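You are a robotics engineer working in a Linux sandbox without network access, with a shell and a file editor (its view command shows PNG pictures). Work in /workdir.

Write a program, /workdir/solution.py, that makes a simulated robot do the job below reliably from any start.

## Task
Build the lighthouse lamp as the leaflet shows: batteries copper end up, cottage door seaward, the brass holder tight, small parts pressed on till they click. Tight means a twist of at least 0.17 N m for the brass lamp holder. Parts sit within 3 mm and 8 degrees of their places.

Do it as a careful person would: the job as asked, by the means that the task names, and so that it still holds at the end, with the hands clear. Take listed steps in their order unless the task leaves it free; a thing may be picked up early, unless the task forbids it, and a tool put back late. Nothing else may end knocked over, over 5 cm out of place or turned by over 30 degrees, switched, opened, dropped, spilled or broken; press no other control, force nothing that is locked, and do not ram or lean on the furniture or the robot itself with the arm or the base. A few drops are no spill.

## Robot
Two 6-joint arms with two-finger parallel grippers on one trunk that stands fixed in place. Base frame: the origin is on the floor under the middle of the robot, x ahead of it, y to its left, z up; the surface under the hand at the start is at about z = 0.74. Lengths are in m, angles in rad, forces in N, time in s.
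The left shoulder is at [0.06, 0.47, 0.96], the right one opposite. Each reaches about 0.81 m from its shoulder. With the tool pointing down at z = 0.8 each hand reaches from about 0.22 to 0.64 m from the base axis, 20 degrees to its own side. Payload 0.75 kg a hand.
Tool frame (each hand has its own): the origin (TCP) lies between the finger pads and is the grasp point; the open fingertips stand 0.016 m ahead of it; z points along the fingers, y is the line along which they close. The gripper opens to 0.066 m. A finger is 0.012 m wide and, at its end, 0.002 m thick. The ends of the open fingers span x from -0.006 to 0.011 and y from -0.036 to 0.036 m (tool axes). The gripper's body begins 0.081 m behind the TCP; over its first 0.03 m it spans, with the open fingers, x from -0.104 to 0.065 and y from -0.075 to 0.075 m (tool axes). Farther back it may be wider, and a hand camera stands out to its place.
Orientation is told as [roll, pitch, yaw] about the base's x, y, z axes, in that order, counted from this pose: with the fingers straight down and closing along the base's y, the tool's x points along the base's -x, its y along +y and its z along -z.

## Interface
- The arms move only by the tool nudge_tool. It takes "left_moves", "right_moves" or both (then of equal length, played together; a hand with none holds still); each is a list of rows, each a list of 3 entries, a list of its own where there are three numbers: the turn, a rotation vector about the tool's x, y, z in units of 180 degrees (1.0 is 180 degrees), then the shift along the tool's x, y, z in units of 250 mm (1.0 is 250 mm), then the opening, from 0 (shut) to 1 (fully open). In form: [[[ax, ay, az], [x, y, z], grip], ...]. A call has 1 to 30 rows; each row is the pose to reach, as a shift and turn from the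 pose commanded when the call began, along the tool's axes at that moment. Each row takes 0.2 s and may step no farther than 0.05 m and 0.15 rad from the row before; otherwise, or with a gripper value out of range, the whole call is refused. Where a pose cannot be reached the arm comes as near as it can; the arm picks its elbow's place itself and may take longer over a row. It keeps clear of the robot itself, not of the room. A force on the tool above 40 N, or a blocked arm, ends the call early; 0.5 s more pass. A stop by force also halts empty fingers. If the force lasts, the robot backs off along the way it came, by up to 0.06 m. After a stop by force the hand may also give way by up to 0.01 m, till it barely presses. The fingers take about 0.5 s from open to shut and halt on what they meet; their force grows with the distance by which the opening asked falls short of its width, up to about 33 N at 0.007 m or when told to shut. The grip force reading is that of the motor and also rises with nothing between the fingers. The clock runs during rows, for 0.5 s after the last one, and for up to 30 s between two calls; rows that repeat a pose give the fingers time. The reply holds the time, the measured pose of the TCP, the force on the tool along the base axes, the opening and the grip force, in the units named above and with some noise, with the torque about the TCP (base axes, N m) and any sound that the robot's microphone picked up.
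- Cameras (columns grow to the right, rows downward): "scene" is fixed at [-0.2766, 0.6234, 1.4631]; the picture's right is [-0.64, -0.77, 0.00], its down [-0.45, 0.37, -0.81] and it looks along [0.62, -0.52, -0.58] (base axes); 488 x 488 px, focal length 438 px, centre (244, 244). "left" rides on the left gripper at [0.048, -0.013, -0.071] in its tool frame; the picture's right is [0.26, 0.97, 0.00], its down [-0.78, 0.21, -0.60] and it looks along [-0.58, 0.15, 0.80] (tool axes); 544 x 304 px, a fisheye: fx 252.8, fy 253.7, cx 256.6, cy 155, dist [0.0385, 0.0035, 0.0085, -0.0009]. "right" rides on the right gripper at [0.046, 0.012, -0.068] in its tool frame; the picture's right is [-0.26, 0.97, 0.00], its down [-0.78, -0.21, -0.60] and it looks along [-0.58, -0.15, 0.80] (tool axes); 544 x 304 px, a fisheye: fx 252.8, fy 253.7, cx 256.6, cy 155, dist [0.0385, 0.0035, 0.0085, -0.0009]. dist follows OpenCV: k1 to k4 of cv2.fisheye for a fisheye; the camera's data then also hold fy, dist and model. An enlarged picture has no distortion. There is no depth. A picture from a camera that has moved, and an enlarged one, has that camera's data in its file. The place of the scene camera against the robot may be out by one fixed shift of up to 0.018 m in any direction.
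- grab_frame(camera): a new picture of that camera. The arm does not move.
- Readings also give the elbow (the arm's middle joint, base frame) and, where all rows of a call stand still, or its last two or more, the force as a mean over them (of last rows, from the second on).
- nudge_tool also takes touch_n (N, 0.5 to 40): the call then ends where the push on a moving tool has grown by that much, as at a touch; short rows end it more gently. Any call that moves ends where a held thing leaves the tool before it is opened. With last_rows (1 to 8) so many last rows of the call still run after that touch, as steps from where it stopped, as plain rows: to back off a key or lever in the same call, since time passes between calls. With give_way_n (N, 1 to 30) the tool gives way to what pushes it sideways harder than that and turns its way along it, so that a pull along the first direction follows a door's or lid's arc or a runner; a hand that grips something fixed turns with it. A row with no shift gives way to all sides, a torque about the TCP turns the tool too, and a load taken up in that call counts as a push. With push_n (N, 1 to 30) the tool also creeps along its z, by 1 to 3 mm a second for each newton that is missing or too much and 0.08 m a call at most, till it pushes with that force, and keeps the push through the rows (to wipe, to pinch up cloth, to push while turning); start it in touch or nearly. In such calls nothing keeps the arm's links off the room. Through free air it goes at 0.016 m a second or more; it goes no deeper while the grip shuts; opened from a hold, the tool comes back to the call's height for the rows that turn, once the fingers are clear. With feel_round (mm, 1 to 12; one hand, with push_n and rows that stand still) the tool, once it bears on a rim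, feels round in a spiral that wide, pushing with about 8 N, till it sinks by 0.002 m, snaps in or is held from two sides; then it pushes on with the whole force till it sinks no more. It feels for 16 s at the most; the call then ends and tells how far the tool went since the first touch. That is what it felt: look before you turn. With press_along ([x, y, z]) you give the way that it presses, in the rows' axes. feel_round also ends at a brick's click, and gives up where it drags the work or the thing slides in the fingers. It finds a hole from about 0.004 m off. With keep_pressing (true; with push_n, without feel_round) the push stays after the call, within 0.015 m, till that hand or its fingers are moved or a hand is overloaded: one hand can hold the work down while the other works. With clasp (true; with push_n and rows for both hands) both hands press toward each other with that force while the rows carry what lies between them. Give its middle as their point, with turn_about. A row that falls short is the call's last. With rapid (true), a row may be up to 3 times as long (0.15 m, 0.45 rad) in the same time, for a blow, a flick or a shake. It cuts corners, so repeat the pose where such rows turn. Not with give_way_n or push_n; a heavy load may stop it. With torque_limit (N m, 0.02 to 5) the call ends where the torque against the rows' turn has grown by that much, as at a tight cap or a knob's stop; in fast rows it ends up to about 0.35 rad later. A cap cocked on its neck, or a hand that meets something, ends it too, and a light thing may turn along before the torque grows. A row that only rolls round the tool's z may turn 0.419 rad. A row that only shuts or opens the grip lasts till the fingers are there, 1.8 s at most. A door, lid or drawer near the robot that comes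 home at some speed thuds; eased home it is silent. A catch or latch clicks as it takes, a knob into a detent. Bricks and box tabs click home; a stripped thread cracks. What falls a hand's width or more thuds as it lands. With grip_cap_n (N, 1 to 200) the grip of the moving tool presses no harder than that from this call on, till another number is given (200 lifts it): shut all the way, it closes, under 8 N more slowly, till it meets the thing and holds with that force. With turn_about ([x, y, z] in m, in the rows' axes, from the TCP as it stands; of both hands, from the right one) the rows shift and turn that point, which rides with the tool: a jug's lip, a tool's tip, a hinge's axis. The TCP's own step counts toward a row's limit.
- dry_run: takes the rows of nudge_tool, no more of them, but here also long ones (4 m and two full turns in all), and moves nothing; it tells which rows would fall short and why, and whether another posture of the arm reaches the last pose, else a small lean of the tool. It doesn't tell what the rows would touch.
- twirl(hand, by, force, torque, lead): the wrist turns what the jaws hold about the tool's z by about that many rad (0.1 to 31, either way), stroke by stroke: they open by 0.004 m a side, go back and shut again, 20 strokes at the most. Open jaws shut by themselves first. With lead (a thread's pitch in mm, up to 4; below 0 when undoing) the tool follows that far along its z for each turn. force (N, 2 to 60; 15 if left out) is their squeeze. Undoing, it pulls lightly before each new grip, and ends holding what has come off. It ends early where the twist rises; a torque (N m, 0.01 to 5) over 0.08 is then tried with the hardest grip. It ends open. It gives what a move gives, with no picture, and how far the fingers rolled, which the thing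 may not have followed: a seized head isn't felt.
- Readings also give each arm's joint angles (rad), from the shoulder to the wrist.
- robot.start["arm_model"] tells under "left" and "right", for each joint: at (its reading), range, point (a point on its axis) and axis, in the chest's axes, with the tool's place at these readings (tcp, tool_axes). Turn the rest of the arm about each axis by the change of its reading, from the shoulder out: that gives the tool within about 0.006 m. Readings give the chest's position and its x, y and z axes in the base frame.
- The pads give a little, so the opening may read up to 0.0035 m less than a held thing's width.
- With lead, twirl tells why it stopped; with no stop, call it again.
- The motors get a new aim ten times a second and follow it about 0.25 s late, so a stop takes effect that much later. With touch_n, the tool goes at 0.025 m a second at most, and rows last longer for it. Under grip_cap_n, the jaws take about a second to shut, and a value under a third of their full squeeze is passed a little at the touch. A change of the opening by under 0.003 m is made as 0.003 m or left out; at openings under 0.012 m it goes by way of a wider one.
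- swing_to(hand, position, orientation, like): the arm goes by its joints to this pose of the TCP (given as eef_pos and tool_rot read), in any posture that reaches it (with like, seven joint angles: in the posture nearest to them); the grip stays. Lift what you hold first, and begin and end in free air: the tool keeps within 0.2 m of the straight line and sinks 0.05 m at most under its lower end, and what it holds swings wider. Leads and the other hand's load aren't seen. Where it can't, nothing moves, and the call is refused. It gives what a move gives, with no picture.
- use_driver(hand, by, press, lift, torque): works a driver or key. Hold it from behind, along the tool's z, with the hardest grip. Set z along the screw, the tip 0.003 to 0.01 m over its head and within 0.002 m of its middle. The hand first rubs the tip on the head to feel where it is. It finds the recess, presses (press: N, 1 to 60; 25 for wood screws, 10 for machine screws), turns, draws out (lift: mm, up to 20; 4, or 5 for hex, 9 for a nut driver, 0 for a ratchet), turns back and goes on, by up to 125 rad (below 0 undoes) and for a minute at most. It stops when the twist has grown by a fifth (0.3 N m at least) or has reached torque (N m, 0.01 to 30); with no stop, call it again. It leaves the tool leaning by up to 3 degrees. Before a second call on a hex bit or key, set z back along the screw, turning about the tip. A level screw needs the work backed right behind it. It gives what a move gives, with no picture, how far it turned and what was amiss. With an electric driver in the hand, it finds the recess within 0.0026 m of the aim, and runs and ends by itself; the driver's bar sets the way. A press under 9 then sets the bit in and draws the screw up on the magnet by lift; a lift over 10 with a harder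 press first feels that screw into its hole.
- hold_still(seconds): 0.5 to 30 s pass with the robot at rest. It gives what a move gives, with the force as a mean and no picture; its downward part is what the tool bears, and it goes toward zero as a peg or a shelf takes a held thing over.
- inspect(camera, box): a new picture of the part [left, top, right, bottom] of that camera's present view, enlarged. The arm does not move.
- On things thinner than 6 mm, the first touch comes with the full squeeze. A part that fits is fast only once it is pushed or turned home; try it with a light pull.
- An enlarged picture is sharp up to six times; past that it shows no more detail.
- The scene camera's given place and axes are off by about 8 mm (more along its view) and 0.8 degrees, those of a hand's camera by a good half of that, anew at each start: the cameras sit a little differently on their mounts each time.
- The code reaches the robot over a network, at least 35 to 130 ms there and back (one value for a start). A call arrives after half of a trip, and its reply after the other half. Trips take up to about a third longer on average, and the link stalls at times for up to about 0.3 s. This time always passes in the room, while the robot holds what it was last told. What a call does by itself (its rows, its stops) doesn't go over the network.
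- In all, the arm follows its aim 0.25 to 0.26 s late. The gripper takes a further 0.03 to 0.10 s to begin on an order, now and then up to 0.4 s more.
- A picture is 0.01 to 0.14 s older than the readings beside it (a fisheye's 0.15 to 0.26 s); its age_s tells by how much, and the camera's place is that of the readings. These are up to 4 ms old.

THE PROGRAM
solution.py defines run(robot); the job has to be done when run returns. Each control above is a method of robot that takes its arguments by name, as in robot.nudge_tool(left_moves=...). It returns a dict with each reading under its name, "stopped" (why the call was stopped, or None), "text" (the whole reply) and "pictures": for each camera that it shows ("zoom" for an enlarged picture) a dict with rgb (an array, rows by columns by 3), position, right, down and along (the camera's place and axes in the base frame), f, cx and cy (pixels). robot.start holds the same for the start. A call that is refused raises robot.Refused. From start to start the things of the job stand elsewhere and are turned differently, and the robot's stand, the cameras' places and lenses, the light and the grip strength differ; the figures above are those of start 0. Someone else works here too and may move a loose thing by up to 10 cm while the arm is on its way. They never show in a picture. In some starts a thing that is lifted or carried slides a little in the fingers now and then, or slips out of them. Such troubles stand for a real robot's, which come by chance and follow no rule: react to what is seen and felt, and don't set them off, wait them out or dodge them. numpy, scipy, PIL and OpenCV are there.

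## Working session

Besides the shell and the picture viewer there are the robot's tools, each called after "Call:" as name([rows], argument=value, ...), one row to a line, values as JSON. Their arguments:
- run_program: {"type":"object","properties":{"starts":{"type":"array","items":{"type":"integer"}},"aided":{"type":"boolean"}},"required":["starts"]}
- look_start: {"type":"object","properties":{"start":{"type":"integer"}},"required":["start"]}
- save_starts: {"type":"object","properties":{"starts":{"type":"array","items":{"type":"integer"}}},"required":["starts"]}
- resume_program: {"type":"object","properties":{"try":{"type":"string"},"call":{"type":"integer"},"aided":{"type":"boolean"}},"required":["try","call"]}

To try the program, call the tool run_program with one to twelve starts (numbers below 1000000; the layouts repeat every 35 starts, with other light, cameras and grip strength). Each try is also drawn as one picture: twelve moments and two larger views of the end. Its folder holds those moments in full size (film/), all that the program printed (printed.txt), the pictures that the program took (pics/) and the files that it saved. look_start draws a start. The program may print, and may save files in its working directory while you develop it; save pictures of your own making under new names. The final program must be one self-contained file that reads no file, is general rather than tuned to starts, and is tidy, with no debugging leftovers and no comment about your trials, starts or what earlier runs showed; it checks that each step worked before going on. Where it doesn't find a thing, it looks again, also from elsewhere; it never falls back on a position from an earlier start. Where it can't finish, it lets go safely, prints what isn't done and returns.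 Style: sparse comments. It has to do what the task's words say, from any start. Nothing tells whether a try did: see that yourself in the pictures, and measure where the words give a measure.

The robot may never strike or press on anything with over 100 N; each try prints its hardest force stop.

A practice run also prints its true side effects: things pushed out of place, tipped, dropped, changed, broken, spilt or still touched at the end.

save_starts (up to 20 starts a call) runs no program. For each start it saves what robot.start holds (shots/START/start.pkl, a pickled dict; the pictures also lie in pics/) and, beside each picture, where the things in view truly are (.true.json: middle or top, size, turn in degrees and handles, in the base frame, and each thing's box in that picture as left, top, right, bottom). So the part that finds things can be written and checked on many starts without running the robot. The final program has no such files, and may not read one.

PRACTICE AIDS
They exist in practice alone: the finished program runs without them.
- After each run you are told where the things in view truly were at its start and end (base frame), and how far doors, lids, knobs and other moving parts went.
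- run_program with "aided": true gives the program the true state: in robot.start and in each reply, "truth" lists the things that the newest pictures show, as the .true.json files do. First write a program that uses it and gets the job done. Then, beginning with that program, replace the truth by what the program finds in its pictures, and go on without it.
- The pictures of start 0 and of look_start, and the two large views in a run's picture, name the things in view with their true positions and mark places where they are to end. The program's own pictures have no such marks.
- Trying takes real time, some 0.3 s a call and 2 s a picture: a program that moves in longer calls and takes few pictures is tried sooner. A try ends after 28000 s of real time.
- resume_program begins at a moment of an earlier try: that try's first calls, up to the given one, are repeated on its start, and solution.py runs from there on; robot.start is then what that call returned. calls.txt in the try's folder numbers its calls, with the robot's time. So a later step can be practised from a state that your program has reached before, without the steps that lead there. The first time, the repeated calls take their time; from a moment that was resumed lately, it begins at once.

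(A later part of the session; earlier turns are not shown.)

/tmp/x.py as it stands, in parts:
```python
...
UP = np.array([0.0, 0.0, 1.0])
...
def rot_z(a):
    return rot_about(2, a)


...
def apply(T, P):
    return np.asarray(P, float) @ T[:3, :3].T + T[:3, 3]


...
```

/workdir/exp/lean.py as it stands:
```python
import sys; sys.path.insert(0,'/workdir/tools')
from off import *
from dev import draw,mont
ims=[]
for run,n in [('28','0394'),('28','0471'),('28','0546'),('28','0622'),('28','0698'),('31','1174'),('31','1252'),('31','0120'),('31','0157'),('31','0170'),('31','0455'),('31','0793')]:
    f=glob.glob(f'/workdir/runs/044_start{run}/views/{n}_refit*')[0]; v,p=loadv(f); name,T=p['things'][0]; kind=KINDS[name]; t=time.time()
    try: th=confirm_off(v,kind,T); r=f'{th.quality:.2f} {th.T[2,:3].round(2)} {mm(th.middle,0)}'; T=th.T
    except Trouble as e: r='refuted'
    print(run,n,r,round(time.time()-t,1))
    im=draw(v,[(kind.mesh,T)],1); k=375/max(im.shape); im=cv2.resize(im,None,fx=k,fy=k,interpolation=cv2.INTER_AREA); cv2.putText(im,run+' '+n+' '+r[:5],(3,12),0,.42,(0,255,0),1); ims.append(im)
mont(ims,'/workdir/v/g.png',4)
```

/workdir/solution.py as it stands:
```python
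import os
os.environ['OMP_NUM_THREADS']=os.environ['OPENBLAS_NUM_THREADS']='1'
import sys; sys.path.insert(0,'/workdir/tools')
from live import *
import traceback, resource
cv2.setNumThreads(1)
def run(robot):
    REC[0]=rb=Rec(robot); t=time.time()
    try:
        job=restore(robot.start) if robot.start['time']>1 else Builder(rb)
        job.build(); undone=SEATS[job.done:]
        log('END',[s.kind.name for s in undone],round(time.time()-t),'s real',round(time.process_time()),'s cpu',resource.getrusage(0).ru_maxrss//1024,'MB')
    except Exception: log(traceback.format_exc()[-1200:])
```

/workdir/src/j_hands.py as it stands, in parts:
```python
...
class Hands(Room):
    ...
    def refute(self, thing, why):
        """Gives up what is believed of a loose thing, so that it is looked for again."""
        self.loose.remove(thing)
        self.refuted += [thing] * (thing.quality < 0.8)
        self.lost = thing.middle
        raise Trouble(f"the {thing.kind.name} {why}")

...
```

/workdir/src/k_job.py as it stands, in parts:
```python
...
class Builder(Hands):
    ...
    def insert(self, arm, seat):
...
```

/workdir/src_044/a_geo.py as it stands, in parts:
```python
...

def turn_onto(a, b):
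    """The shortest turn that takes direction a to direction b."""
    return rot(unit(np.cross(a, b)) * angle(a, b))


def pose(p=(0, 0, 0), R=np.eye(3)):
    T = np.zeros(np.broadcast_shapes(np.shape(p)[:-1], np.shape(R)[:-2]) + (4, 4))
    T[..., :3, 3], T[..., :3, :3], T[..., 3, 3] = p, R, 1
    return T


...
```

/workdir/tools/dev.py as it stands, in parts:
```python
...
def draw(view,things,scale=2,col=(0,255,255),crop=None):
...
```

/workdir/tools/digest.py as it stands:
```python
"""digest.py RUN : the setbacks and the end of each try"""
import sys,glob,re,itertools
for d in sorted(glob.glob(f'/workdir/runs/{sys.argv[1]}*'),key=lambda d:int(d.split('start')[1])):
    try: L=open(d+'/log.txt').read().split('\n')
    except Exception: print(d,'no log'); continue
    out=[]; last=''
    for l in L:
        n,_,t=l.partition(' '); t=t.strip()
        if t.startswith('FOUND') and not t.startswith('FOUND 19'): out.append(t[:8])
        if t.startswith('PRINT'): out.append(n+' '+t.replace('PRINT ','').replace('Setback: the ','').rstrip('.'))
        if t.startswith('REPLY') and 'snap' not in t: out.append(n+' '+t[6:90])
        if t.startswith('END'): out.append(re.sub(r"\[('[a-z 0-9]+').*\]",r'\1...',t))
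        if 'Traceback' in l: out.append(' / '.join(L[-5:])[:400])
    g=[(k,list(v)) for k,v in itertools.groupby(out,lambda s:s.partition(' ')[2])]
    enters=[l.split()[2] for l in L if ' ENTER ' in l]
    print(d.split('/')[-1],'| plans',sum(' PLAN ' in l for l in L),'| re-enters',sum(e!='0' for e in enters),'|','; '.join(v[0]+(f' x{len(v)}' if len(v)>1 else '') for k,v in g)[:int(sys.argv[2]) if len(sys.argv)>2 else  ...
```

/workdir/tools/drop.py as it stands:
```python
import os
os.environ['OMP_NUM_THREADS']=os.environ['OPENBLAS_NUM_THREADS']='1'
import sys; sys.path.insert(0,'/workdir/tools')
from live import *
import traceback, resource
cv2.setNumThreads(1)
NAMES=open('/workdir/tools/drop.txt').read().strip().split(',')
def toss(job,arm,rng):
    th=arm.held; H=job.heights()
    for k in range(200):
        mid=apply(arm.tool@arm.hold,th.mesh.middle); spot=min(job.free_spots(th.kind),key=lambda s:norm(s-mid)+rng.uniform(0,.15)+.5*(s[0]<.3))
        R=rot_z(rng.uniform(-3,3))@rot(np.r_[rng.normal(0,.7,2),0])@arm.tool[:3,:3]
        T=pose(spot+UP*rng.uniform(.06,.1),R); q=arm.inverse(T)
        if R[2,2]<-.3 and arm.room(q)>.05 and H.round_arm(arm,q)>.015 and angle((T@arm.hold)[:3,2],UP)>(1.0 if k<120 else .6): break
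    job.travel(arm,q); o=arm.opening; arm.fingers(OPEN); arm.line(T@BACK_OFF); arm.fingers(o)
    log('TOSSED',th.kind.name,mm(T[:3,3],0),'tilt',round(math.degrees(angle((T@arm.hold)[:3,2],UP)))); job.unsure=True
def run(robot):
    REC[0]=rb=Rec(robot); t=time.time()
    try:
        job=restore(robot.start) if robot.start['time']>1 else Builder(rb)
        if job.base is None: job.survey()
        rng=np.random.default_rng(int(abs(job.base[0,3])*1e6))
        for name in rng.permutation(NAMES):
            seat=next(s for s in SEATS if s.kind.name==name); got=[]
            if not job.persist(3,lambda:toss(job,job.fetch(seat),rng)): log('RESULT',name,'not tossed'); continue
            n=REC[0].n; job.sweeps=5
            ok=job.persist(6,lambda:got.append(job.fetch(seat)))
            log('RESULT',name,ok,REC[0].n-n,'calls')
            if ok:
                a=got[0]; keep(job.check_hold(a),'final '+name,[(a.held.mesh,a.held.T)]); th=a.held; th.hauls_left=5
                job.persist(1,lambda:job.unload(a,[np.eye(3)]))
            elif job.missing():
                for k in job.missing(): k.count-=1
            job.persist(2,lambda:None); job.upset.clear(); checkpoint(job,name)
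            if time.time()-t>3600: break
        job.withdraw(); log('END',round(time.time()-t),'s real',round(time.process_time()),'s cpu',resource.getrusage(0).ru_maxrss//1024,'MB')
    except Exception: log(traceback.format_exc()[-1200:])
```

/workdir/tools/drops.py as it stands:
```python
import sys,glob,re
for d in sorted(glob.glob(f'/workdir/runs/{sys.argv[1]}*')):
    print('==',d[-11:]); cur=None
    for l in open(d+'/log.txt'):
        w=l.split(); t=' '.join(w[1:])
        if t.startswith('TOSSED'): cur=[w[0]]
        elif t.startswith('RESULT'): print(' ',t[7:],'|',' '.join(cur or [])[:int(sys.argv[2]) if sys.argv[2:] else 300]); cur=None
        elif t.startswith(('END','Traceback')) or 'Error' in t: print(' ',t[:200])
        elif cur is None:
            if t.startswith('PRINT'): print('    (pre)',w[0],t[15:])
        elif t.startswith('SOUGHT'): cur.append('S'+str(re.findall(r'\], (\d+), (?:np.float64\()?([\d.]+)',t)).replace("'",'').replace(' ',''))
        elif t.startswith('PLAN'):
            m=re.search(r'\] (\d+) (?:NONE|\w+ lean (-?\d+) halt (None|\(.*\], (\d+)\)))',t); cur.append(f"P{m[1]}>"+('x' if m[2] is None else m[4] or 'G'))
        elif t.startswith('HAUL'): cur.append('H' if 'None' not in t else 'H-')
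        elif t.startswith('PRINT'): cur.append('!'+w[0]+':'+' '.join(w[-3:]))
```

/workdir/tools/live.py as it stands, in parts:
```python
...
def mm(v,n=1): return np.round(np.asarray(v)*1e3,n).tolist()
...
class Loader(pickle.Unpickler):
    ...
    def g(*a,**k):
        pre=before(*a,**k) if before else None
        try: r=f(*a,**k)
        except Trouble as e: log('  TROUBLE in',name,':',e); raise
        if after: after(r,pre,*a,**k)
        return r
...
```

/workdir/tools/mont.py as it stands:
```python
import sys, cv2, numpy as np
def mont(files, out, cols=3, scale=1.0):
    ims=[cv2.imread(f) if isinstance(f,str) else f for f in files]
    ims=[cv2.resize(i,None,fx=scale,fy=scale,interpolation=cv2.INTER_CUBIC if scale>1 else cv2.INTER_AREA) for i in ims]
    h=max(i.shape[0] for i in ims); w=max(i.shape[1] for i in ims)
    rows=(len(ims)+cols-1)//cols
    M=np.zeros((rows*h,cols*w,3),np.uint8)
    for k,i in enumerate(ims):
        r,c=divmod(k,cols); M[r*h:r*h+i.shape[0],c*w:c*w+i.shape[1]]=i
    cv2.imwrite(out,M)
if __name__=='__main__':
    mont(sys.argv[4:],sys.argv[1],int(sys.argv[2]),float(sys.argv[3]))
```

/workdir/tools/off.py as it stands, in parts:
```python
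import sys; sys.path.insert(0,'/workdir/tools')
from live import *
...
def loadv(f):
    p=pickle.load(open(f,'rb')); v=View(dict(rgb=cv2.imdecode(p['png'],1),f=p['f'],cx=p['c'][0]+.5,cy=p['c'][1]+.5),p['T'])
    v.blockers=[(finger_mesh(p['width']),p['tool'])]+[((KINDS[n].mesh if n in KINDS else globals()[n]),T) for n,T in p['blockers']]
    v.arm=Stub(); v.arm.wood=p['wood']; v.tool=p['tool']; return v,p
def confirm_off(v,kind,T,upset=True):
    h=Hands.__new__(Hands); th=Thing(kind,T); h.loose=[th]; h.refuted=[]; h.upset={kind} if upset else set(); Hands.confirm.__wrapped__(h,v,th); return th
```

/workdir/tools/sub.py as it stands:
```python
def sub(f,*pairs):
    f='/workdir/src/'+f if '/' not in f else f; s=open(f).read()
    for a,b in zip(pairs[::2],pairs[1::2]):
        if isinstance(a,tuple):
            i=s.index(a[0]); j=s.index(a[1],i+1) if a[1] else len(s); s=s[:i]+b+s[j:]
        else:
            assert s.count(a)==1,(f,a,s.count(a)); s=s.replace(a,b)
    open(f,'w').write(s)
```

View /workdir/v/g.png

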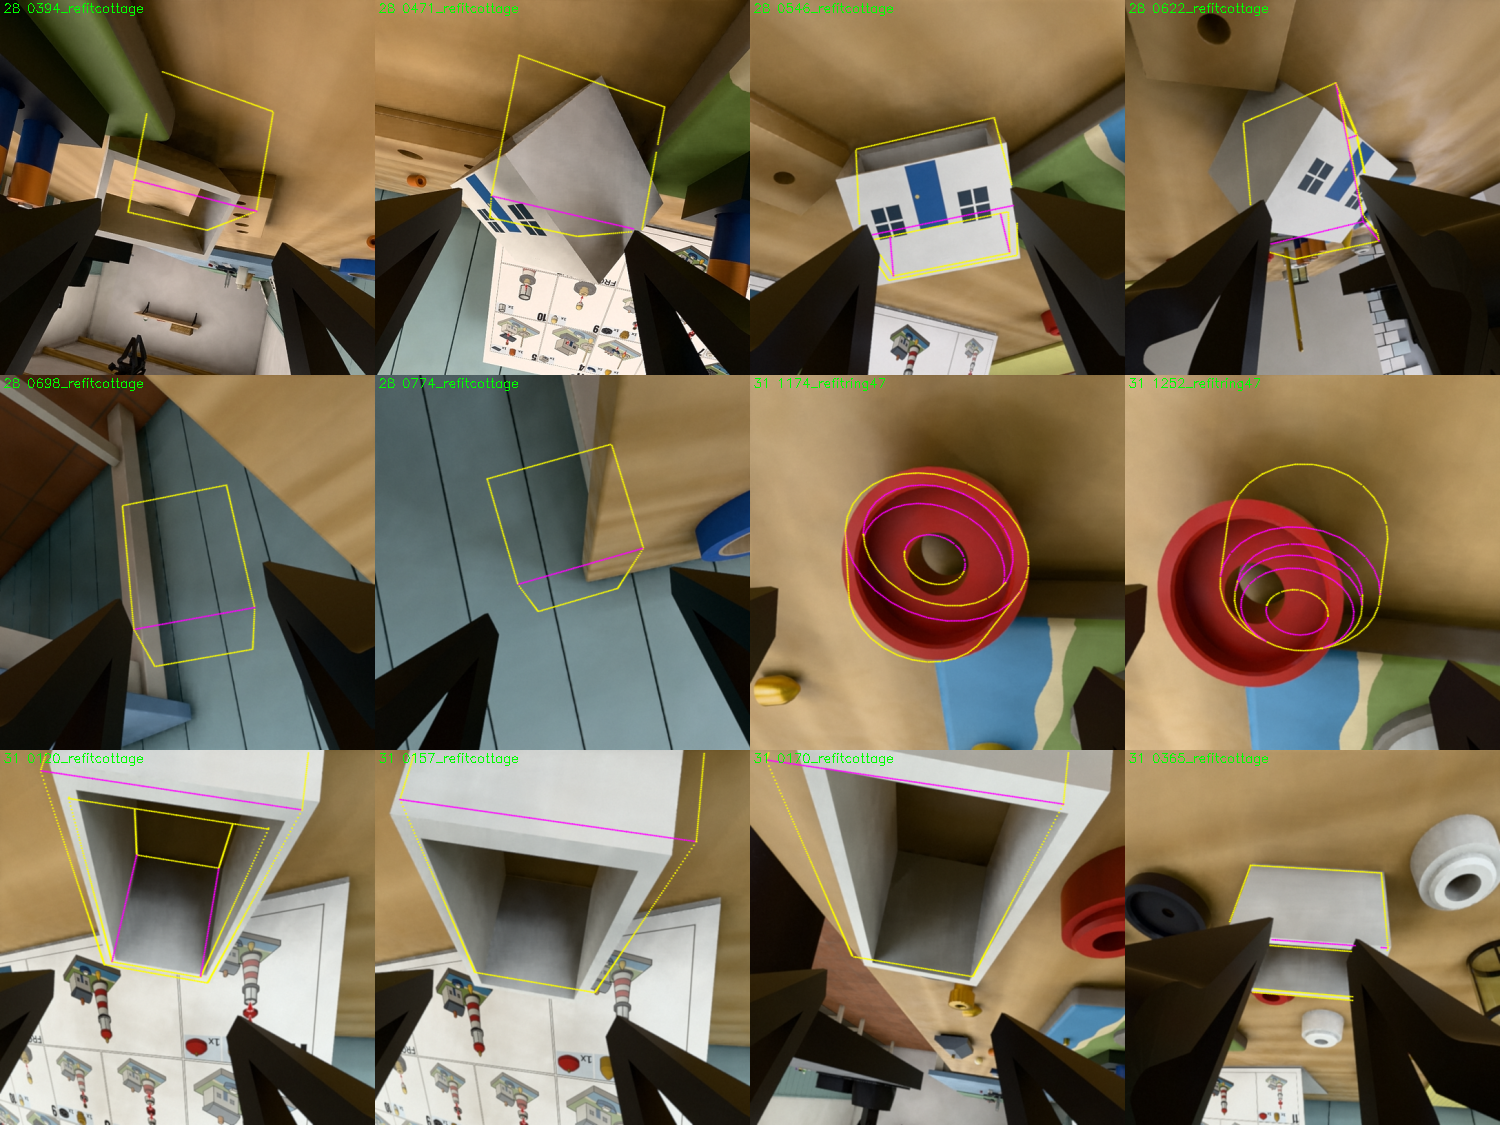

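```bash
cd /workdir && python3 - <<'E'
import sys; sys.path.insert(0,'tools')
from sub import sub
sub('j_hands.py',"        self.refuted += [thing] * (thing.quality < 0.8)\n","        if thing.quality < 0.8:\n            self.refuted.append(thing)\n")
sub('a_geo.py',('def turn_onto','def pose('),'')
E
python3 exp/lean.py
```

```text
28 0394 refuted 0.5
28 0471 refuted 1.7
28 0546 0.64 [0.29 0.31 0.9 ] [464.0, 0.0, 786.0] 2.2
28 0622 refuted 0.2
28 0698 refuted 2.9
31 1174 0.89 [-0.49  0.1  -0.86] [454.0, 123.0, 759.0] 1.5
31 1252 0.88 [-0.01  0.5  -0.86] [454.0, 123.0, 759.0] 2.1
31 0120 0.79 [-0.   -0.01  1.  ] [640.0, 86.0, 770.0] 1.8
31 0157 0.66 [-0.04  1.    0.03] [647.0, 82.0, 767.0] 1.7
31 0170 refuted 3.5
31 0455 0.53 [0.26 0.11 0.96] [388.0, 25.0, 789.0] 3.9
31 0793 refuted 1.9
```

```bash
cd /workdir && cat > exp/lean2.py <<'E'
import sys; sys.path.insert(0,'/workdir/tools')
from off import *
from dev import draw,mont
ims=[]
for run,n in [('28','0471'),('28','0546'),('28','0622'),('31','0455'),('31','0793'),('31','0157')]:
    f=glob.glob(f'/workdir/runs/044_start{run}/views/{n}_refit*')[0]; v,p=loadv(f); name,T=p['things'][0]; kind=KINDS[name]; t=time.time()
    try: th=confirm_off(v,kind,T); r=f'{th.quality:.2f} {th.T[2,:3].round(2)} {mm(th.middle,0)}'; T=th.T
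    except Trouble as e: r='refuted'
    e=np.dstack([(v.evidence['white']*120+128).astype(np.uint8)]*3)
    for im in (draw(v,[(kind.mesh,T)],1),e):
        k=375/max(im.shape); im=cv2.resize(im,None,fx=k,fy=k,interpolation=cv2.INTER_AREA); cv2.putText(im,run+' '+n+' '+r[:5],(3,12),0,.42,(0,255,0),1); ims.append(im)
mont(ims,'/workdir/v/g.png',4)
E
python3 exp/lean2.py
```

```text
(no output)
```

View /workdir/v/g.png

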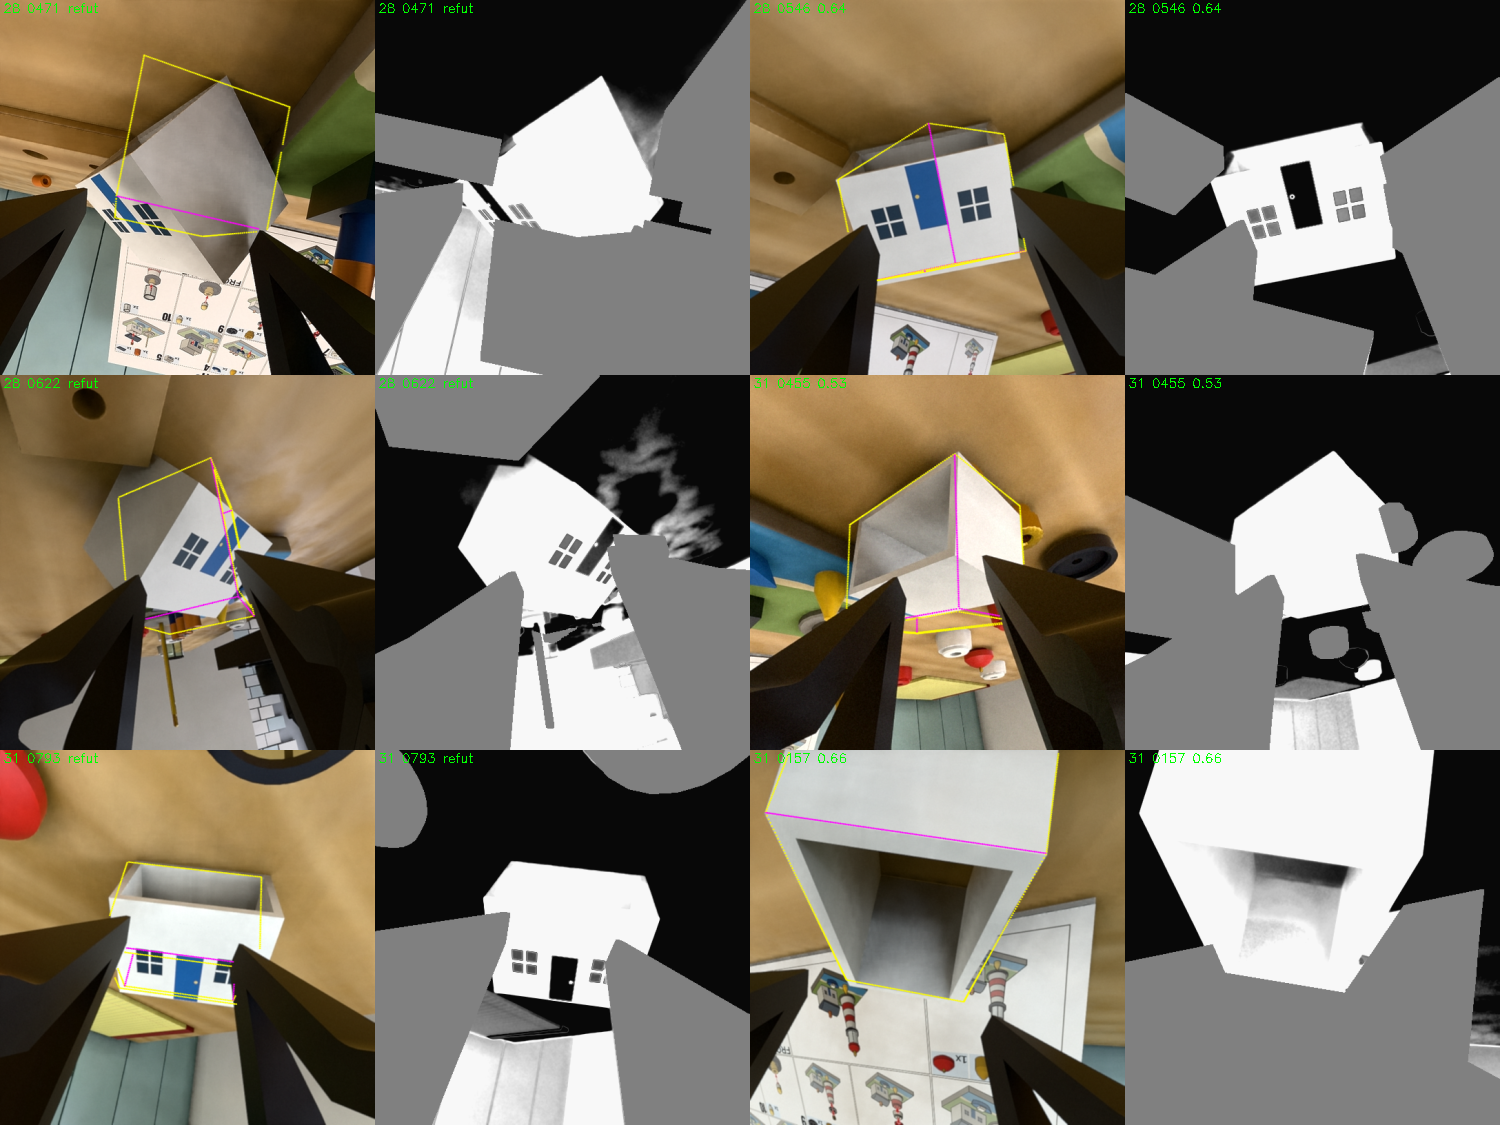

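```bash
cd /workdir && python3 - <<'E'
import sys; sys.path.insert(0,'tools')
from sub import sub
sub('/workdir/tools/drop.py',
"        R=rot_z(rng.uniform(-3,3))","""        side=rng.choice(4); e=rng.uniform(0,.02); u=rng.uniform(-1,1)
        spot=apply(job.base,[(-.068-e,.1*u,0),(-.068-e,.1*u,0),(.067*u,.105+e,0),(.067*u,-.105-e,0)][side])+UP*.02
        R=rot_z(rng.uniform(-3,3))""",
"rng.uniform(.06,.1)","rng.uniform(.05,.08)",
"(1.0 if k<120 else .6)","(.5 if k<120 else .0)",
"time.time()-t>3600","time.time()-t>2700")
open('/workdir/tools/drop.txt','w').write('cottage,cottage,cottage,roof,roof,ring 59,ring 47,gallery,glass,dome,boat,battery,holder\n')
open('/workdir/tools/both.py','w').write('''import os
_n=os.getcwd().split('start')[-1]
exec(open('/workdir/tools/'+('drop' if _n in open('/workdir/tools/dropstarts.txt').read().split() else 'main')+'.py').read())
''')
open('/workdir/tools/dropstarts.txt','w').write('5 6\n')
E
cp tools/both.py solution.py; python3 tools/build.py /tmp/x.py; cat tools/slip.txt
```

```text
1976 lines, longest 157
0
```

Call:
run_program(starts=[27,28,29,30,31,33,34,5,6])

```text
start 27: the program ran to its end; ended at 1495 s after 774 calls; force stops 0; side effects: none; picture: runs/045_start27/film.png
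truly, at the start (base frame, m): tower ring middle [0.464, 0.2, 0.754], turned -151.0 degrees; tower ring middle [0.354, -0.363, 0.754], turned -102.0 degrees; tower ring middle [0.598, 0.054, 0.754], turned 35.0 degrees; tower ring middle [0.267, -0.004, 0.754], turned 46.0 degrees; tower ring middle [0.322, -0.091, 0.754], turned 66.0 degrees; night light battery middle [0.407, -0.297, 0.765], turned 75.0 degrees; night light battery middle [0.596, -0.293, 0.765], turned 37.0 degrees; night light battery middle [0.594, -0.201, 0.765], turned -115.0 degrees; lighthouse gallery middle [0.547, 0.36, 0.749], turned 49.0 degrees; lantern glass middle [0.286, 0.155, 0.767], turned -130.0 degrees; lantern dome middle [0.363, 0.064, 0.759], turned 113.0 degrees; toy cottage middle [0.259, -0.396, 0.769], turned 81.0 degrees; cottage roof middle [0.462, -0.433, 0.758], turned -30.0 degrees; brass lamp holder middle [0.455, 0.015, 0.751], turned -152.0 degrees; night light bulb middle [0.546, -0.546, 0.748], turned 71.0 degrees; brass finial middle [0.304, -0.147, 0.747], turned 21.0 degrees
truly, at the end (base frame, m): tower ring middle [0.473, -0.092, 0.782], turned -76.0 degrees; tower ring middle [0.472, -0.092, 0.804], turned -38.0 degrees; tower ring middle [0.473, -0.092, 0.826], turned -34.0 degrees; tower ring middle [0.474, -0.092, 0.848], turned -92.0 degrees; tower ring middle [0.474, -0.092, 0.87], turned -55.0 degrees; night light battery middle [0.481, -0.195, 0.787], turned 79.0 degrees; lighthouse gallery middle [0.474, -0.092, 0.887], turned 63.0 degrees; lantern glass middle [0.473, -0.093, 0.917], turned 126.0 degrees; lantern dome middle [0.473, -0.093, 0.956], turned 94.0 degrees; toy cottage middle [0.481, -0.195, 0.791], turned -89.0 degrees; cottage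 roof middle [0.481, -0.195, 0.832], turned -89.0 degrees; brass lamp holder middle [0.473, -0.093, 0.901], turned -170.0 degrees; night light bulb middle [0.473, -0.093, 0.919], turned 161.0 degrees; brass finial middle [0.473, -0.093, 0.977], turned -80.0 degrees; toy buoy middle [0.41, -0.138, 0.777], turned 42.0 degrees; chimney pot middle [0.481, -0.195, 0.853], turned -78.0 degrees

start 28: the program ran to its end; ended at 1727 s after 911 calls; force stops 0; side effects: none; picture: runs/045_start28/film.png
truly, at the start (base frame, m): tower ring middle [0.357, 0.404, 0.754], turned -176.0 degrees; tower ring middle [0.446, 0.319, 0.754], turned -152.0 degrees; tower ring middle [0.311, 0.638, 0.754], turned -15.0 degrees; tower ring middle [0.567, 0.364, 0.754], turned 145.0 degrees; tower ring middle [0.251, 0.321, 0.754], turned -36.0 degrees; night light battery middle [0.504, 0.236, 0.765], turned -17.0 degrees; night light battery middle [0.504, -0.281, 0.765], turned -58.0 degrees; night light battery middle [0.28, -0.059, 0.765], turned -155.0 degrees; lighthouse gallery middle [0.557, 0.512, 0.749], turned 94.0 degrees; lantern glass middle [0.327, 0.502, 0.767], turned -77.0 degrees; lantern dome middle [0.477, 0.606, 0.759], turned -24.0 degrees; toy cottage middle [0.353, -0.123, 0.769], turned 3.0 degrees; cottage roof middle [0.359, -0.231, 0.758], turned -151.0 degrees; brass lamp holder middle [0.217, 0.138, 0.751], turned 142.0 degrees; night light bulb middle [0.509, 0.112, 0.748], turned 27.0 degrees; brass finial middle [0.22, 0.219, 0.747], turned -31.0 degrees
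truly, at the end (base frame, m): tower ring middle [0.429, 0.206, 0.782], turned -25.0 degrees; tower ring middle [0.429, 0.207, 0.804], turned -146.0 degrees; tower ring middle [0.429, 0.208, 0.826], turned 90.0 degrees; tower ring middle [0.43, 0.208, 0.848], turned 120.0 degrees; tower ring middle [0.43, 0.207, 0.87], turned 13.0 degrees; night light battery middle [0.434, 0.126, 0.787], turned 159.0 degrees; night light battery middle [0.434, 0.105, 0.787], turned 152.0 degrees; lighthouse gallery middle [0.429, 0.206, 0.887], turned -167.0 degrees; lantern glass middle [0.429, 0.207, 0.917], turned 125.0 degrees; lantern dome middle [0.429, 0.208, 0.956], turned 34.0 degrees; toy cottage middle [0.434, 0.104, 0.791], turned -90.0 degrees; cottage roof middle [0.434, 0.104, 0.832], turned 90.0 degrees; brass lamp holder middle [0.429, 0.206, 0.901], turned 1.0 degrees; night light bulb middle [0.429, 0.206, 0.919], turned -139.0 degrees; brass finial middle [0.429, 0.208, 0.977], turned -146.0 degrees; toy buoy middle [0.365, 0.162, 0.777], turned -83.0 degrees

start 29: the program ran to its end; ended at 1301 s after 669 calls; force stops 0; side effects: none; picture: runs/045_start29/film.png
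truly, at the start (base frame, m): tower ring middle [0.231, 0.277, 0.754], turned 116.0 degrees; tower ring middle [0.549, 0.048, 0.754], turned 110.0 degrees; tower ring middle [0.487, 0.155, 0.754], turned -7.0 degrees; tower ring middle [0.559, 0.472, 0.754], turned 96.0 degrees; tower ring middle [0.63, 0.299, 0.754], turned 70.0 degrees; night light battery middle [0.489, -0.44, 0.765], turned -5.0 degrees; night light battery middle [0.437, -0.162, 0.765], turned -152.0 degrees; night light battery middle [0.538, -0.113, 0.765], turned 50.0 degrees; lighthouse gallery middle [0.492, 0.241, 0.749], turned 18.0 degrees; lantern glass middle [0.285, 0.362, 0.767], turned 5.0 degrees; lantern dome middle [0.514, 0.363, 0.759], turned 80.0 degrees; toy cottage middle [0.62, -0.326, 0.769], turned 2.0 degrees; cottage roof middle [0.396, -0.415, 0.758], turned 118.0 degrees; brass lamp holder middle [0.386, 0.369, 0.751], turned 66.0 degrees; night light bulb middle [0.199, -0.186, 0.748], turned -115.0 degrees; brass finial middle [0.339, -0.177, 0.747], turned 65.0 degrees
truly, at the end (base frame, m): tower ring middle [0.231, 0.277, 0.754], turned 116.0 degrees; tower ring middle [0.549, 0.048, 0.754], turned 110.0 degrees; tower ring middle [0.487, 0.155, 0.754], turned -7.0 degrees; tower ring middle [0.559, 0.472, 0.754], turned 96.0 degrees; tower ring middle [0.63, 0.299, 0.754], turned 70.0 degrees; night light battery middle [0.433, -0.069, 0.787], turned 145.0 degrees; night light battery middle [0.433, -0.047, 0.787], turned -37.0 degrees; night light battery middle [0.433, -0.025, 0.787], turned 67.0 degrees; lighthouse gallery middle [0.492, 0.241, 0.749], turned 18.0 degrees; lantern glass middle [0.285, 0.362, 0.767], turned 5.0 degrees; lantern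 dome middle [0.514, 0.363, 0.759], turned 80.0 degrees; toy cottage middle [0.62, -0.326, 0.769], turned 2.0 degrees; cottage roof middle [0.396, -0.415, 0.758], turned 118.0 degrees; brass lamp holder middle [0.386, 0.369, 0.751], turned 66.0 degrees; night light bulb middle [0.306, -0.324, 0.748], turned -176.0 degrees; brass finial middle [0.45, -0.525, 0.747], turned 51.0 degrees

start 30: the program ran to its end; ended at 1493 s after 838 calls; force stops 0; side effects: none; picture: runs/045_start30/film.png
truly, at the start (base frame, m): tower ring middle [0.524, 0.173, 0.754], turned -121.0 degrees; tower ring middle [0.594, 0.063, 0.754], turned 55.0 degrees; tower ring middle [0.408, 0.385, 0.754], turned -87.0 degrees; tower ring middle [0.612, 0.152, 0.754], turned -55.0 degrees; tower ring middle [0.543, 0.253, 0.754], turned -89.0 degrees; night light battery middle [0.501, -0.509, 0.765], turned 36.0 degrees; night light battery middle [0.49, -0.349, 0.765], turned -103.0 degrees; night light battery middle [0.573, -0.122, 0.765], turned -36.0 degrees; lighthouse gallery middle [0.667, 0.241, 0.749], turned -73.0 degrees; lantern glass middle [0.552, 0.328, 0.767], turned -154.0 degrees; lantern dome middle [0.325, 0.183, 0.759], turned 171.0 degrees; toy cottage middle [0.717, -0.371, 0.769], turned -92.0 degrees; cottage roof middle [0.444, -0.441, 0.758], turned 174.0 degrees; brass lamp holder middle [0.385, 0.246, 0.751], turned 7.0 degrees; night light bulb middle [0.614, -0.127, 0.748], turned 57.0 degrees; brass finial middle [0.387, 0.133, 0.747], turned -21.0 degrees
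truly, at the end (base frame, m): tower ring middle [0.475, 0.008, 0.782], turned 110.0 degrees; tower ring middle [0.475, 0.007, 0.804], turned 28.0 degrees; tower ring middle [0.476, 0.006, 0.826], turned -37.0 degrees; tower ring middle [0.476, 0.007, 0.848], turned -64.0 degrees; tower ring middle [0.476, 0.007, 0.87], turned 2.0 degrees; night light battery middle [0.483, -0.094, 0.787], turned 53.0 degrees; lighthouse gallery middle [0.476, 0.008, 0.887], turned -62.0 degrees; lantern glass middle [0.476, 0.008, 0.917], turned 87.0 degrees; lantern dome middle [0.475, 0.008, 0.956], turned -86.0 degrees; toy cottage middle [0.483, -0.094, 0.791], turned -89.0 degrees; cottage roof middle [0.482, -0.095, 0.832], turned -89.0 degrees; brass lamp holder middle [0.476, 0.008, 0.901], turned 88.0 degrees; night light bulb middle [0.476, 0.008, 0.919], turned -159.0 degrees; brass finial middle [0.475, 0.008, 0.977], turned 82.0 degrees; toy buoy middle [0.412, -0.037, 0.777], turned -163.0 degrees; chimney pot middle [0.482, -0.095, 0.853], turned 170.0 degrees

start 31: the program ran to its end; ended at 1630 s after 902 calls; force stops 0; side effects: none; picture: runs/045_start31/film.png
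truly, at the start (base frame, m): tower ring middle [0.611, 0.44, 0.754], turned 122.0 degrees; tower ring middle [0.712, 0.271, 0.754], turned -104.0 degrees; tower ring middle [0.531, 0.222, 0.754], turned 72.0 degrees; tower ring middle [0.431, 0.202, 0.754], turned 156.0 degrees; tower ring middle [0.346, 0.339, 0.754], turned -117.0 degrees; night light battery middle [0.529, -0.283, 0.765], turned 112.0 degrees; night light battery middle [0.529, -0.37, 0.765], turned 90.0 degrees; night light battery middle [0.456, -0.403, 0.765], turned -90.0 degrees; lighthouse gallery middle [0.342, 0.159, 0.749], turned -31.0 degrees; lantern glass middle [0.44, 0.382, 0.767], turned -160.0 degrees; lantern dome middle [0.561, 0.321, 0.759], turned 33.0 degrees; toy cottage middle [0.637, 0.089, 0.769], turned 151.0 degrees; cottage roof middle [0.325, -0.151, 0.758], turned 95.0 degrees; brass lamp holder middle [0.353, 0.083, 0.751], turned -132.0 degrees; night light bulb middle [0.366, -0.315, 0.748], turned 76.0 degrees; brass finial middle [0.361, 0.031, 0.747], turned 15.0 degrees
truly, at the end (base frame, m): tower ring middle [0.527, 0.057, 0.782], turned 95.0 degrees; tower ring middle [0.527, 0.057, 0.804], turned 138.0 degrees; tower ring middle [0.527, 0.056, 0.826], turned 138.0 degrees; tower ring middle [0.528, 0.056, 0.848], turned 55.0 degrees; tower ring middle [0.528, 0.057, 0.87], turned 124.0 degrees; lighthouse gallery middle [0.528, 0.057, 0.887], turned 81.0 degrees; lantern glass middle [0.528, 0.058, 0.917], turned -90.0 degrees; lantern dome middle [0.528, 0.058, 0.956], turned -71.0 degrees; toy cottage middle [0.534, -0.045, 0.791], turned -89.0 degrees; cottage roof middle [0.534, -0.045, 0.832], turned -89.0 degrees; brass lamp holder middle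 [0.527, 0.058, 0.901], turned -31.0 degrees; brass finial middle [0.528, 0.058, 0.977], turned 69.0 degrees; toy buoy middle [0.464, 0.013, 0.777], turned -134.0 degrees; chimney pot middle [0.534, -0.045, 0.853], turned 176.0 degrees; toy boat middle [0.468, -0.049, 0.773], turned -89.0 degrees

start 33: the program ran to its end; ended at 1611 s after 870 calls; force stops 0; side effects: none; picture: runs/045_start33/film.png
truly, at the start (base frame, m): tower ring middle [0.399, 0.351, 0.754], turned 145.0 degrees; tower ring middle [0.436, 0.205, 0.754], turned 89.0 degrees; tower ring middle [0.518, 0.398, 0.754], turned -163.0 degrees; tower ring middle [0.612, 0.257, 0.754], turned 53.0 degrees; tower ring middle [0.307, -0.029, 0.754], turned -131.0 degrees; night light battery middle [0.526, -0.391, 0.765], turned -92.0 degrees; night light battery middle [0.318, -0.097, 0.765], turned -157.0 degrees; night light battery middle [0.455, -0.119, 0.765], turned 173.0 degrees; lighthouse gallery middle [0.3, 0.339, 0.749], turned -64.0 degrees; lantern glass middle [0.535, 0.215, 0.767], turned 90.0 degrees; lantern dome middle [0.441, 0.501, 0.759], turned 174.0 degrees; toy cottage middle [0.69, -0.26, 0.769], turned -156.0 degrees; cottage roof middle [0.394, -0.385, 0.758], turned 78.0 degrees; brass lamp holder middle [0.609, 0.008, 0.751], turned -167.0 degrees; night light bulb middle [0.555, -0.045, 0.748], turned 19.0 degrees; brass finial middle [0.458, -0.241, 0.747], turned -153.0 degrees
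truly, at the end (base frame, m): tower ring middle [0.479, 0.106, 0.782], turned -30.0 degrees; tower ring middle [0.479, 0.106, 0.804], turned 80.0 degrees; tower ring middle [0.479, 0.106, 0.826], turned -34.0 degrees; tower ring middle [0.478, 0.106, 0.848], turned 53.0 degrees; tower ring middle [0.479, 0.107, 0.87], turned -105.0 degrees; night light battery middle [0.483, -0.018, 0.787], turned -155.0 degrees; night light battery middle [0.483, 0.003, 0.787], turned -38.0 degrees; night light battery middle [0.484, 0.026, 0.787], turned 102.0 degrees; lighthouse gallery middle [0.479, 0.107, 0.887], turned 141.0 degrees; lantern glass middle [0.478, 0.108, 0.917], turned 22.0 degrees; lantern dome middle [0.479, 0.108, 0.956], turned 4.0 degrees; toy cottage middle [0.483, 0.003, 0.791], turned -90.0 degrees; cottage roof middle [0.483, 0.003, 0.832], turned -90.0 degrees; night light bulb middle [0.478, 0.106, 0.919], turned -154.0 degrees; brass finial middle [0.479, 0.108, 0.977], turned -136.0 degrees; toy buoy middle [0.414, 0.062, 0.777], turned 129.0 degrees

start 34: the program ran to its end; ended at 1516 s after 850 calls; force stops 0; side effects: none; picture: runs/045_start34/film.png
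truly, at the start (base frame, m): tower ring middle [0.385, 0.244, 0.754], turned 126.0 degrees; tower ring middle [0.282, -0.112, 0.754], turned 57.0 degrees; tower ring middle [0.601, 0.383, 0.754], turned -164.0 degrees; tower ring middle [0.58, 0.145, 0.754], turned 67.0 degrees; tower ring middle [0.295, 0.171, 0.754], turned 136.0 degrees; night light battery middle [0.266, -0.26, 0.765], turned 54.0 degrees; night light battery middle [0.349, -0.048, 0.765], turned 130.0 degrees; night light battery middle [0.487, -0.263, 0.765], turned -32.0 degrees; lighthouse gallery middle [0.586, 0.515, 0.749], turned 54.0 degrees; lantern glass middle [0.578, 0.243, 0.767], turned -13.0 degrees; lantern dome middle [0.299, 0.395, 0.759], turned 0.0 degrees; toy cottage middle [0.649, -0.111, 0.769], turned -113.0 degrees; cottage roof middle [0.688, -0.369, 0.758], turned 59.0 degrees; brass lamp holder middle [0.587, 0.065, 0.751], turned 132.0 degrees; night light bulb middle [0.337, -0.364, 0.748], turned -50.0 degrees; brass finial middle [0.335, -0.009, 0.747], turned -105.0 degrees
truly, at the end (base frame, m): tower ring middle [0.477, 0.061, 0.782], turned -24.0 degrees; tower ring middle [0.476, 0.062, 0.804], turned 97.0 degrees; tower ring middle [0.476, 0.063, 0.826], turned -74.0 degrees; tower ring middle [0.476, 0.063, 0.848], turned 69.0 degrees; tower ring middle [0.477, 0.062, 0.87], turned -103.0 degrees; night light battery middle [0.491, -0.062, 0.787], turned -31.0 degrees; night light battery middle [0.488, -0.018, 0.787], turned 44.0 degrees; night light battery middle [0.489, -0.04, 0.787], turned -104.0 degrees; lighthouse gallery middle [0.477, 0.062, 0.887], turned 60.0 degrees; lantern glass middle [0.477, 0.063, 0.917], turned -90.0 degrees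; lantern dome middle [0.476, 0.063, 0.956], turned -114.0 degrees; toy cottage middle [0.49, -0.04, 0.791], turned -86.0 degrees; cottage roof middle [0.489, -0.039, 0.832], turned 94.0 degrees; brass lamp holder middle [0.477, 0.061, 0.901], turned -62.0 degrees; brass finial middle [0.476, 0.063, 0.977], turned -85.0 degrees; toy buoy middle [0.416, 0.012, 0.777], turned -152.0 degrees

start 5: the program ran to its end; ended at 2318 s after 1113 calls; force stops 0; side effects: none; picture: runs/045_start5/film.png
truly, at the start (base frame, m): tower ring middle [0.578, 0.216, 0.754], turned -131.0 degrees; tower ring middle [0.378, 0.156, 0.754], turned -157.0 degrees; tower ring middle [0.583, 0.453, 0.754], turned 66.0 degrees; tower ring middle [0.587, 0.07, 0.754], turned 157.0 degrees; tower ring middle [0.41, 0.391, 0.754], turned -137.0 degrees; night light battery middle [0.609, -0.176, 0.765], turned 6.0 degrees; night light battery middle [0.624, -0.037, 0.765], turned -112.0 degrees; night light battery middle [0.491, -0.137, 0.765], turned 5.0 degrees; lighthouse gallery middle [0.419, 0.28, 0.749], turned -107.0 degrees; lantern glass middle [0.577, 0.358, 0.767], turned 84.0 degrees; lantern dome middle [0.279, 0.259, 0.759], turned -160.0 degrees; toy cottage middle [0.312, -0.139, 0.769], turned 87.0 degrees; cottage roof middle [0.534, -0.438, 0.758], turned 163.0 degrees; brass lamp holder middle [0.356, -0.051, 0.751], turned 97.0 degrees; night light bulb middle [0.578, -0.062, 0.748], turned 15.0 degrees; brass finial middle [0.25, 0.052, 0.747], turned 131.0 degrees
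truly, at the end (base frame, m): tower ring middle [0.5, -0.428, 0.754], turned -16.0 degrees; tower ring middle [0.375, 0.169, 0.754], turned -154.0 degrees; tower ring middle [0.412, -0.475, 0.761], turned -28.0 degrees; tower ring middle [0.41, 0.391, 0.754], turned -137.0 degrees; night light battery middle [0.609, -0.176, 0.765], turned 6.0 degrees; night light battery middle [0.624, -0.037, 0.765], turned -112.0 degrees; night light battery middle [0.318, -0.493, 0.765], turned -138.0 degrees; lighthouse gallery middle [0.421, 0.486, 0.749], turned 48.0 degrees; lantern glass middle [0.365, -0.283, 0.761], turned -162.0 degrees; lantern dome middle [0.279, 0.259, 0.759], turned -160.0 degrees; toy cottage middle [0.436, 0.266, 0.765], turned -20.0 degrees; cottage roof middle [0.378, -0.058, 0.78], turned 138.0 degrees; brass lamp holder middle [0.356, -0.052, 0.751], turned 97.0 degrees; night light bulb middle [0.578, -0.062, 0.748], turned 15.0 degrees; brass finial middle [0.25, 0.052, 0.747], turned 131.0 degrees; toy buoy middle [0.505, -0.266, 0.748], turned -77.0 degrees

start 6: the program ran to its end; ended at 2535 s after 1282 calls; force stops 0; side effects: none; picture: runs/045_start6/film.png
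truly, at the start (base frame, m): tower ring middle [0.387, 0.423, 0.754], turned 23.0 degrees; tower ring middle [0.291, 0.408, 0.754], turned 27.0 degrees; tower ring middle [0.528, 0.435, 0.754], turned 154.0 degrees; tower ring middle [0.543, 0.269, 0.754], turned -1.0 degrees; tower ring middle [0.463, 0.613, 0.754], turned 34.0 degrees; night light battery middle [0.578, -0.215, 0.765], turned -84.0 degrees; night light battery middle [0.564, 0.047, 0.765], turned 84.0 degrees; night light battery middle [0.307, -0.088, 0.765], turned -109.0 degrees; lighthouse gallery middle [0.25, 0.312, 0.749], turned 8.0 degrees; lantern glass middle [0.26, 0.509, 0.767], turned 39.0 degrees; lantern dome middle [0.409, 0.515, 0.759], turned 142.0 degrees; toy cottage middle [0.254, 0.113, 0.769], turned -131.0 degrees; cottage roof middle [0.457, -0.362, 0.758], turned 123.0 degrees; brass lamp holder middle [0.559, 0.157, 0.751], turned 112.0 degrees; night light bulb middle [0.333, -0.148, 0.748], turned 92.0 degrees; brass finial middle [0.378, 0.281, 0.747], turned 174.0 degrees
truly, at the end (base frame, m): tower ring middle [0.424, 0.417, 0.754], turned 13.0 degrees; tower ring middle [0.291, 0.408, 0.754], turned 27.0 degrees; tower ring middle [0.528, 0.435, 0.754], turned 154.0 degrees; tower ring middle [0.308, 0.343, 0.762], turned -138.0 degrees; tower ring middle [0.463, 0.613, 0.754], turned 34.0 degrees; night light battery middle [0.578, -0.215, 0.765], turned -84.0 degrees; night light battery middle [0.301, -0.369, 0.765], turned 60.0 degrees; night light battery middle [0.307, -0.088, 0.765], turned -109.0 degrees; lighthouse gallery middle [0.503, 0.528, 0.749], turned -118.0 degrees; lantern glass middle [0.191, 0.163, 0.76], turned 1.0 degrees; lantern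 dome middle [0.399, 0.519, 0.759], turned 176.0 degrees; toy cottage middle [0.378, -0.048, 0.778], turned 55.0 degrees; cottage roof middle [0.266, -0.007, 0.758], turned -165.0 degrees; brass lamp holder middle [0.444, 0.335, 0.751], turned 151.0 degrees; night light bulb middle [0.333, -0.148, 0.748], turned 92.0 degrees; brass finial middle [0.378, 0.281, 0.747], turned 174.0 degrees
```

```bash
cd /workdir && python3 tools/digest.py 045 900 | grep -v -E "start(5|6) "; python3 tools/drops.py 045_start5 260;  python3 tools/drops.py 045_start6 260; grep -h TWIST runs/045_start{27,28,30,31,33,34}/log.txt | awk '{print $3}' | tr '\n' ' ' | cut -c1-900
```

```text
045_start27 | plans 21 | re-enters 0 | 180 buoy has moved; END [] 2904 s real 189 s cpu 370 MB
045_start28 | plans 23 | re-enters 6 | 112 buoy was missed; 116 buoy has moved; 470 ring 55 is not where it was; END [] 3200 s real 191 s cpu 382 MB
045_start29 | plans 11 | re-enters 0 | 105 nudge_tool None heard: thud x2; 107 boat was missed; 112 boat is not where it was; 116 bulb has moved; 291 buoy has moved; 350 boat is not where it was x9; 652 boat cannot be brought to its place x2; 668 boat is not where it was; END 'boat'... 1952 s real 362 s cpu 369 MB
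045_start30 | plans 23 | re-enters 1 | 406 nudge_tool stopped in row 5 (left hand): the held thing left the tool; the commanded; 406 left arm was held up; 493 ring 43 is not where it was; END [] 2760 s real 182 s cpu 623 MB
045_start31 | plans 23 | re-enters 0 | 454 nudge_tool stopped in row 5 (left hand): the held thing left the tool; the commanded; 454 left arm was held up; END [] 3079 s real 190 s cpu 652 MB
045_start33 | plans 23 | re-enters 0 | 103 buoy has moved; END [] 2989 s real 194 s cpu 382 MB
045_start34 | plans 21 | re-enters 0 | 403 ring 55 is not seen in its place; END [] 3085 s real 177 s cpu 392 MB
== /045_start5
  gallery True 86 calls | 112 S[(90,0.65)] P71>G
    (pre) 221 the right arm cannot reach.
  cottage True 85 calls | 261 S[(0,0.87)] P0>G
  cottage False 41 calls | 366 S[(102,0.64)] P76>x H !379:cottage has moved. P64>x H !383:cottage has moved. !389:out of sight. !395:out of sight. !401:out of sight. !407:out of sight.
  ring 47 True 34 calls | 421 S[(180,0.87)] P178>95 P97>G
  roof False 167 calls | 477 S[(1,0.61)] !553:where it was. S[(91,0.56)] !630:where it was. !638:to be found. !640:to be found. !642:to be found. !644:to be found.
    (pre) 649 the cottage is not where it was.
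    (pre) 657 the cottage is not to be found.
    (pre) 659 the cottage is not to be found.
  cottage not tossed | 
  glass True 87 calls | 673 S[(90,0.76),(91,0.59)] P90>G
  battery True 47 calls | 814 S[(0,0.89),(1,0.8),(91,0.89)] P92>x H P93>90 P92>G
  ring 59 True 22 calls | 884 S[(1,0.82)] P0>G
  boat True 179 calls | 925 S[(180,0.77)] P178>x H !1005:where it was. S[(90,0.83),(0,0.58),(90,0.57),(90,0.54)] P43>x H P0>G
  END 2836 s real 626 s cpu 631 MB
== /045_start6
  gallery True 16 calls | 111 S[(0,0.82)] P0>G
  roof True 13 calls | 151 S[(21,0.84)] P22>G
  glass False 159 calls | 184 !259:to be found. S[(90,0.47)] !329:where it was. !337:to be found. !339:to be found. !341:to be found. !343:to be found.
  ring 47 True 30 calls | 361 S[(179,0.87)] P179>95 P96>G
  roof True 29 calls | 415 S[(22,0.75)] P22>x H P1>G
  holder True 31 calls | 466 S[(91,0.92)] P91>90 P90>G
  ring 59 True 85 calls | 518 S[(95,0.48)] P42>G
  dome True 17 calls | 626 S[(0,0.79)] P0>G
  cottage True 107 calls | 664 S[(89,0.67)] !677:where it was. S[(86,0.65)] !687:where it was. S[(1,0.54)] P27>G
  boat True 115 calls | 793 S[(81,0.87)] P82>x H P81>x H P1>G
  cottage True 15 calls | 930 S[(0,0.62)] P0>G
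  cottage False 167 calls | 965 S[(89,0.53)] !1040:where it was. S[(90,0.61)] !1118:where it was. !1126:to be found. !1128:to be found. !1130:to be found. !1132:to be found.
  battery True 124 calls | 1149 S[(1,0.86),(1,0.87),(90,0.92)] !1160:where it was. S[(1,0.86),(1,0.87),(91,0.93)] !1170:where it was. S[(0,0.8),(1,0.8),(90,0.93)] P92>90 P89>G
  END 2959 s real 538 s cpu 418 MB
[0.05 [0.05 [0.05 [0.06 [0.07 [0.07 [0.05 [0.17 [0.3 [0.05 [0.02 [0.03 [0.03 [0.04 [0.06 [0.04 [0.3 [0.04 [0.08 [0.06 [0.06 [0.04 [0.04 [0.03 [0.02 [0.03 [0.07 [0.04 [0.05 [0.32 [0.01 [0.05 [0.04 [0.04 [0. [0. [0.05 [0.04 [0.01 [0.04 [0.02 [0.01 [0.05 [0.04 [0.25 [0.04 [0.05 [0.04 [0.05 [0.05 [0.04 [0.06 [0.17 [0.45 [0.04 [0.05 [0.07 [0.05 [0. [0.05 [0.03 [0.05 [0.09 [0.04 [0.04 [0.26 
```

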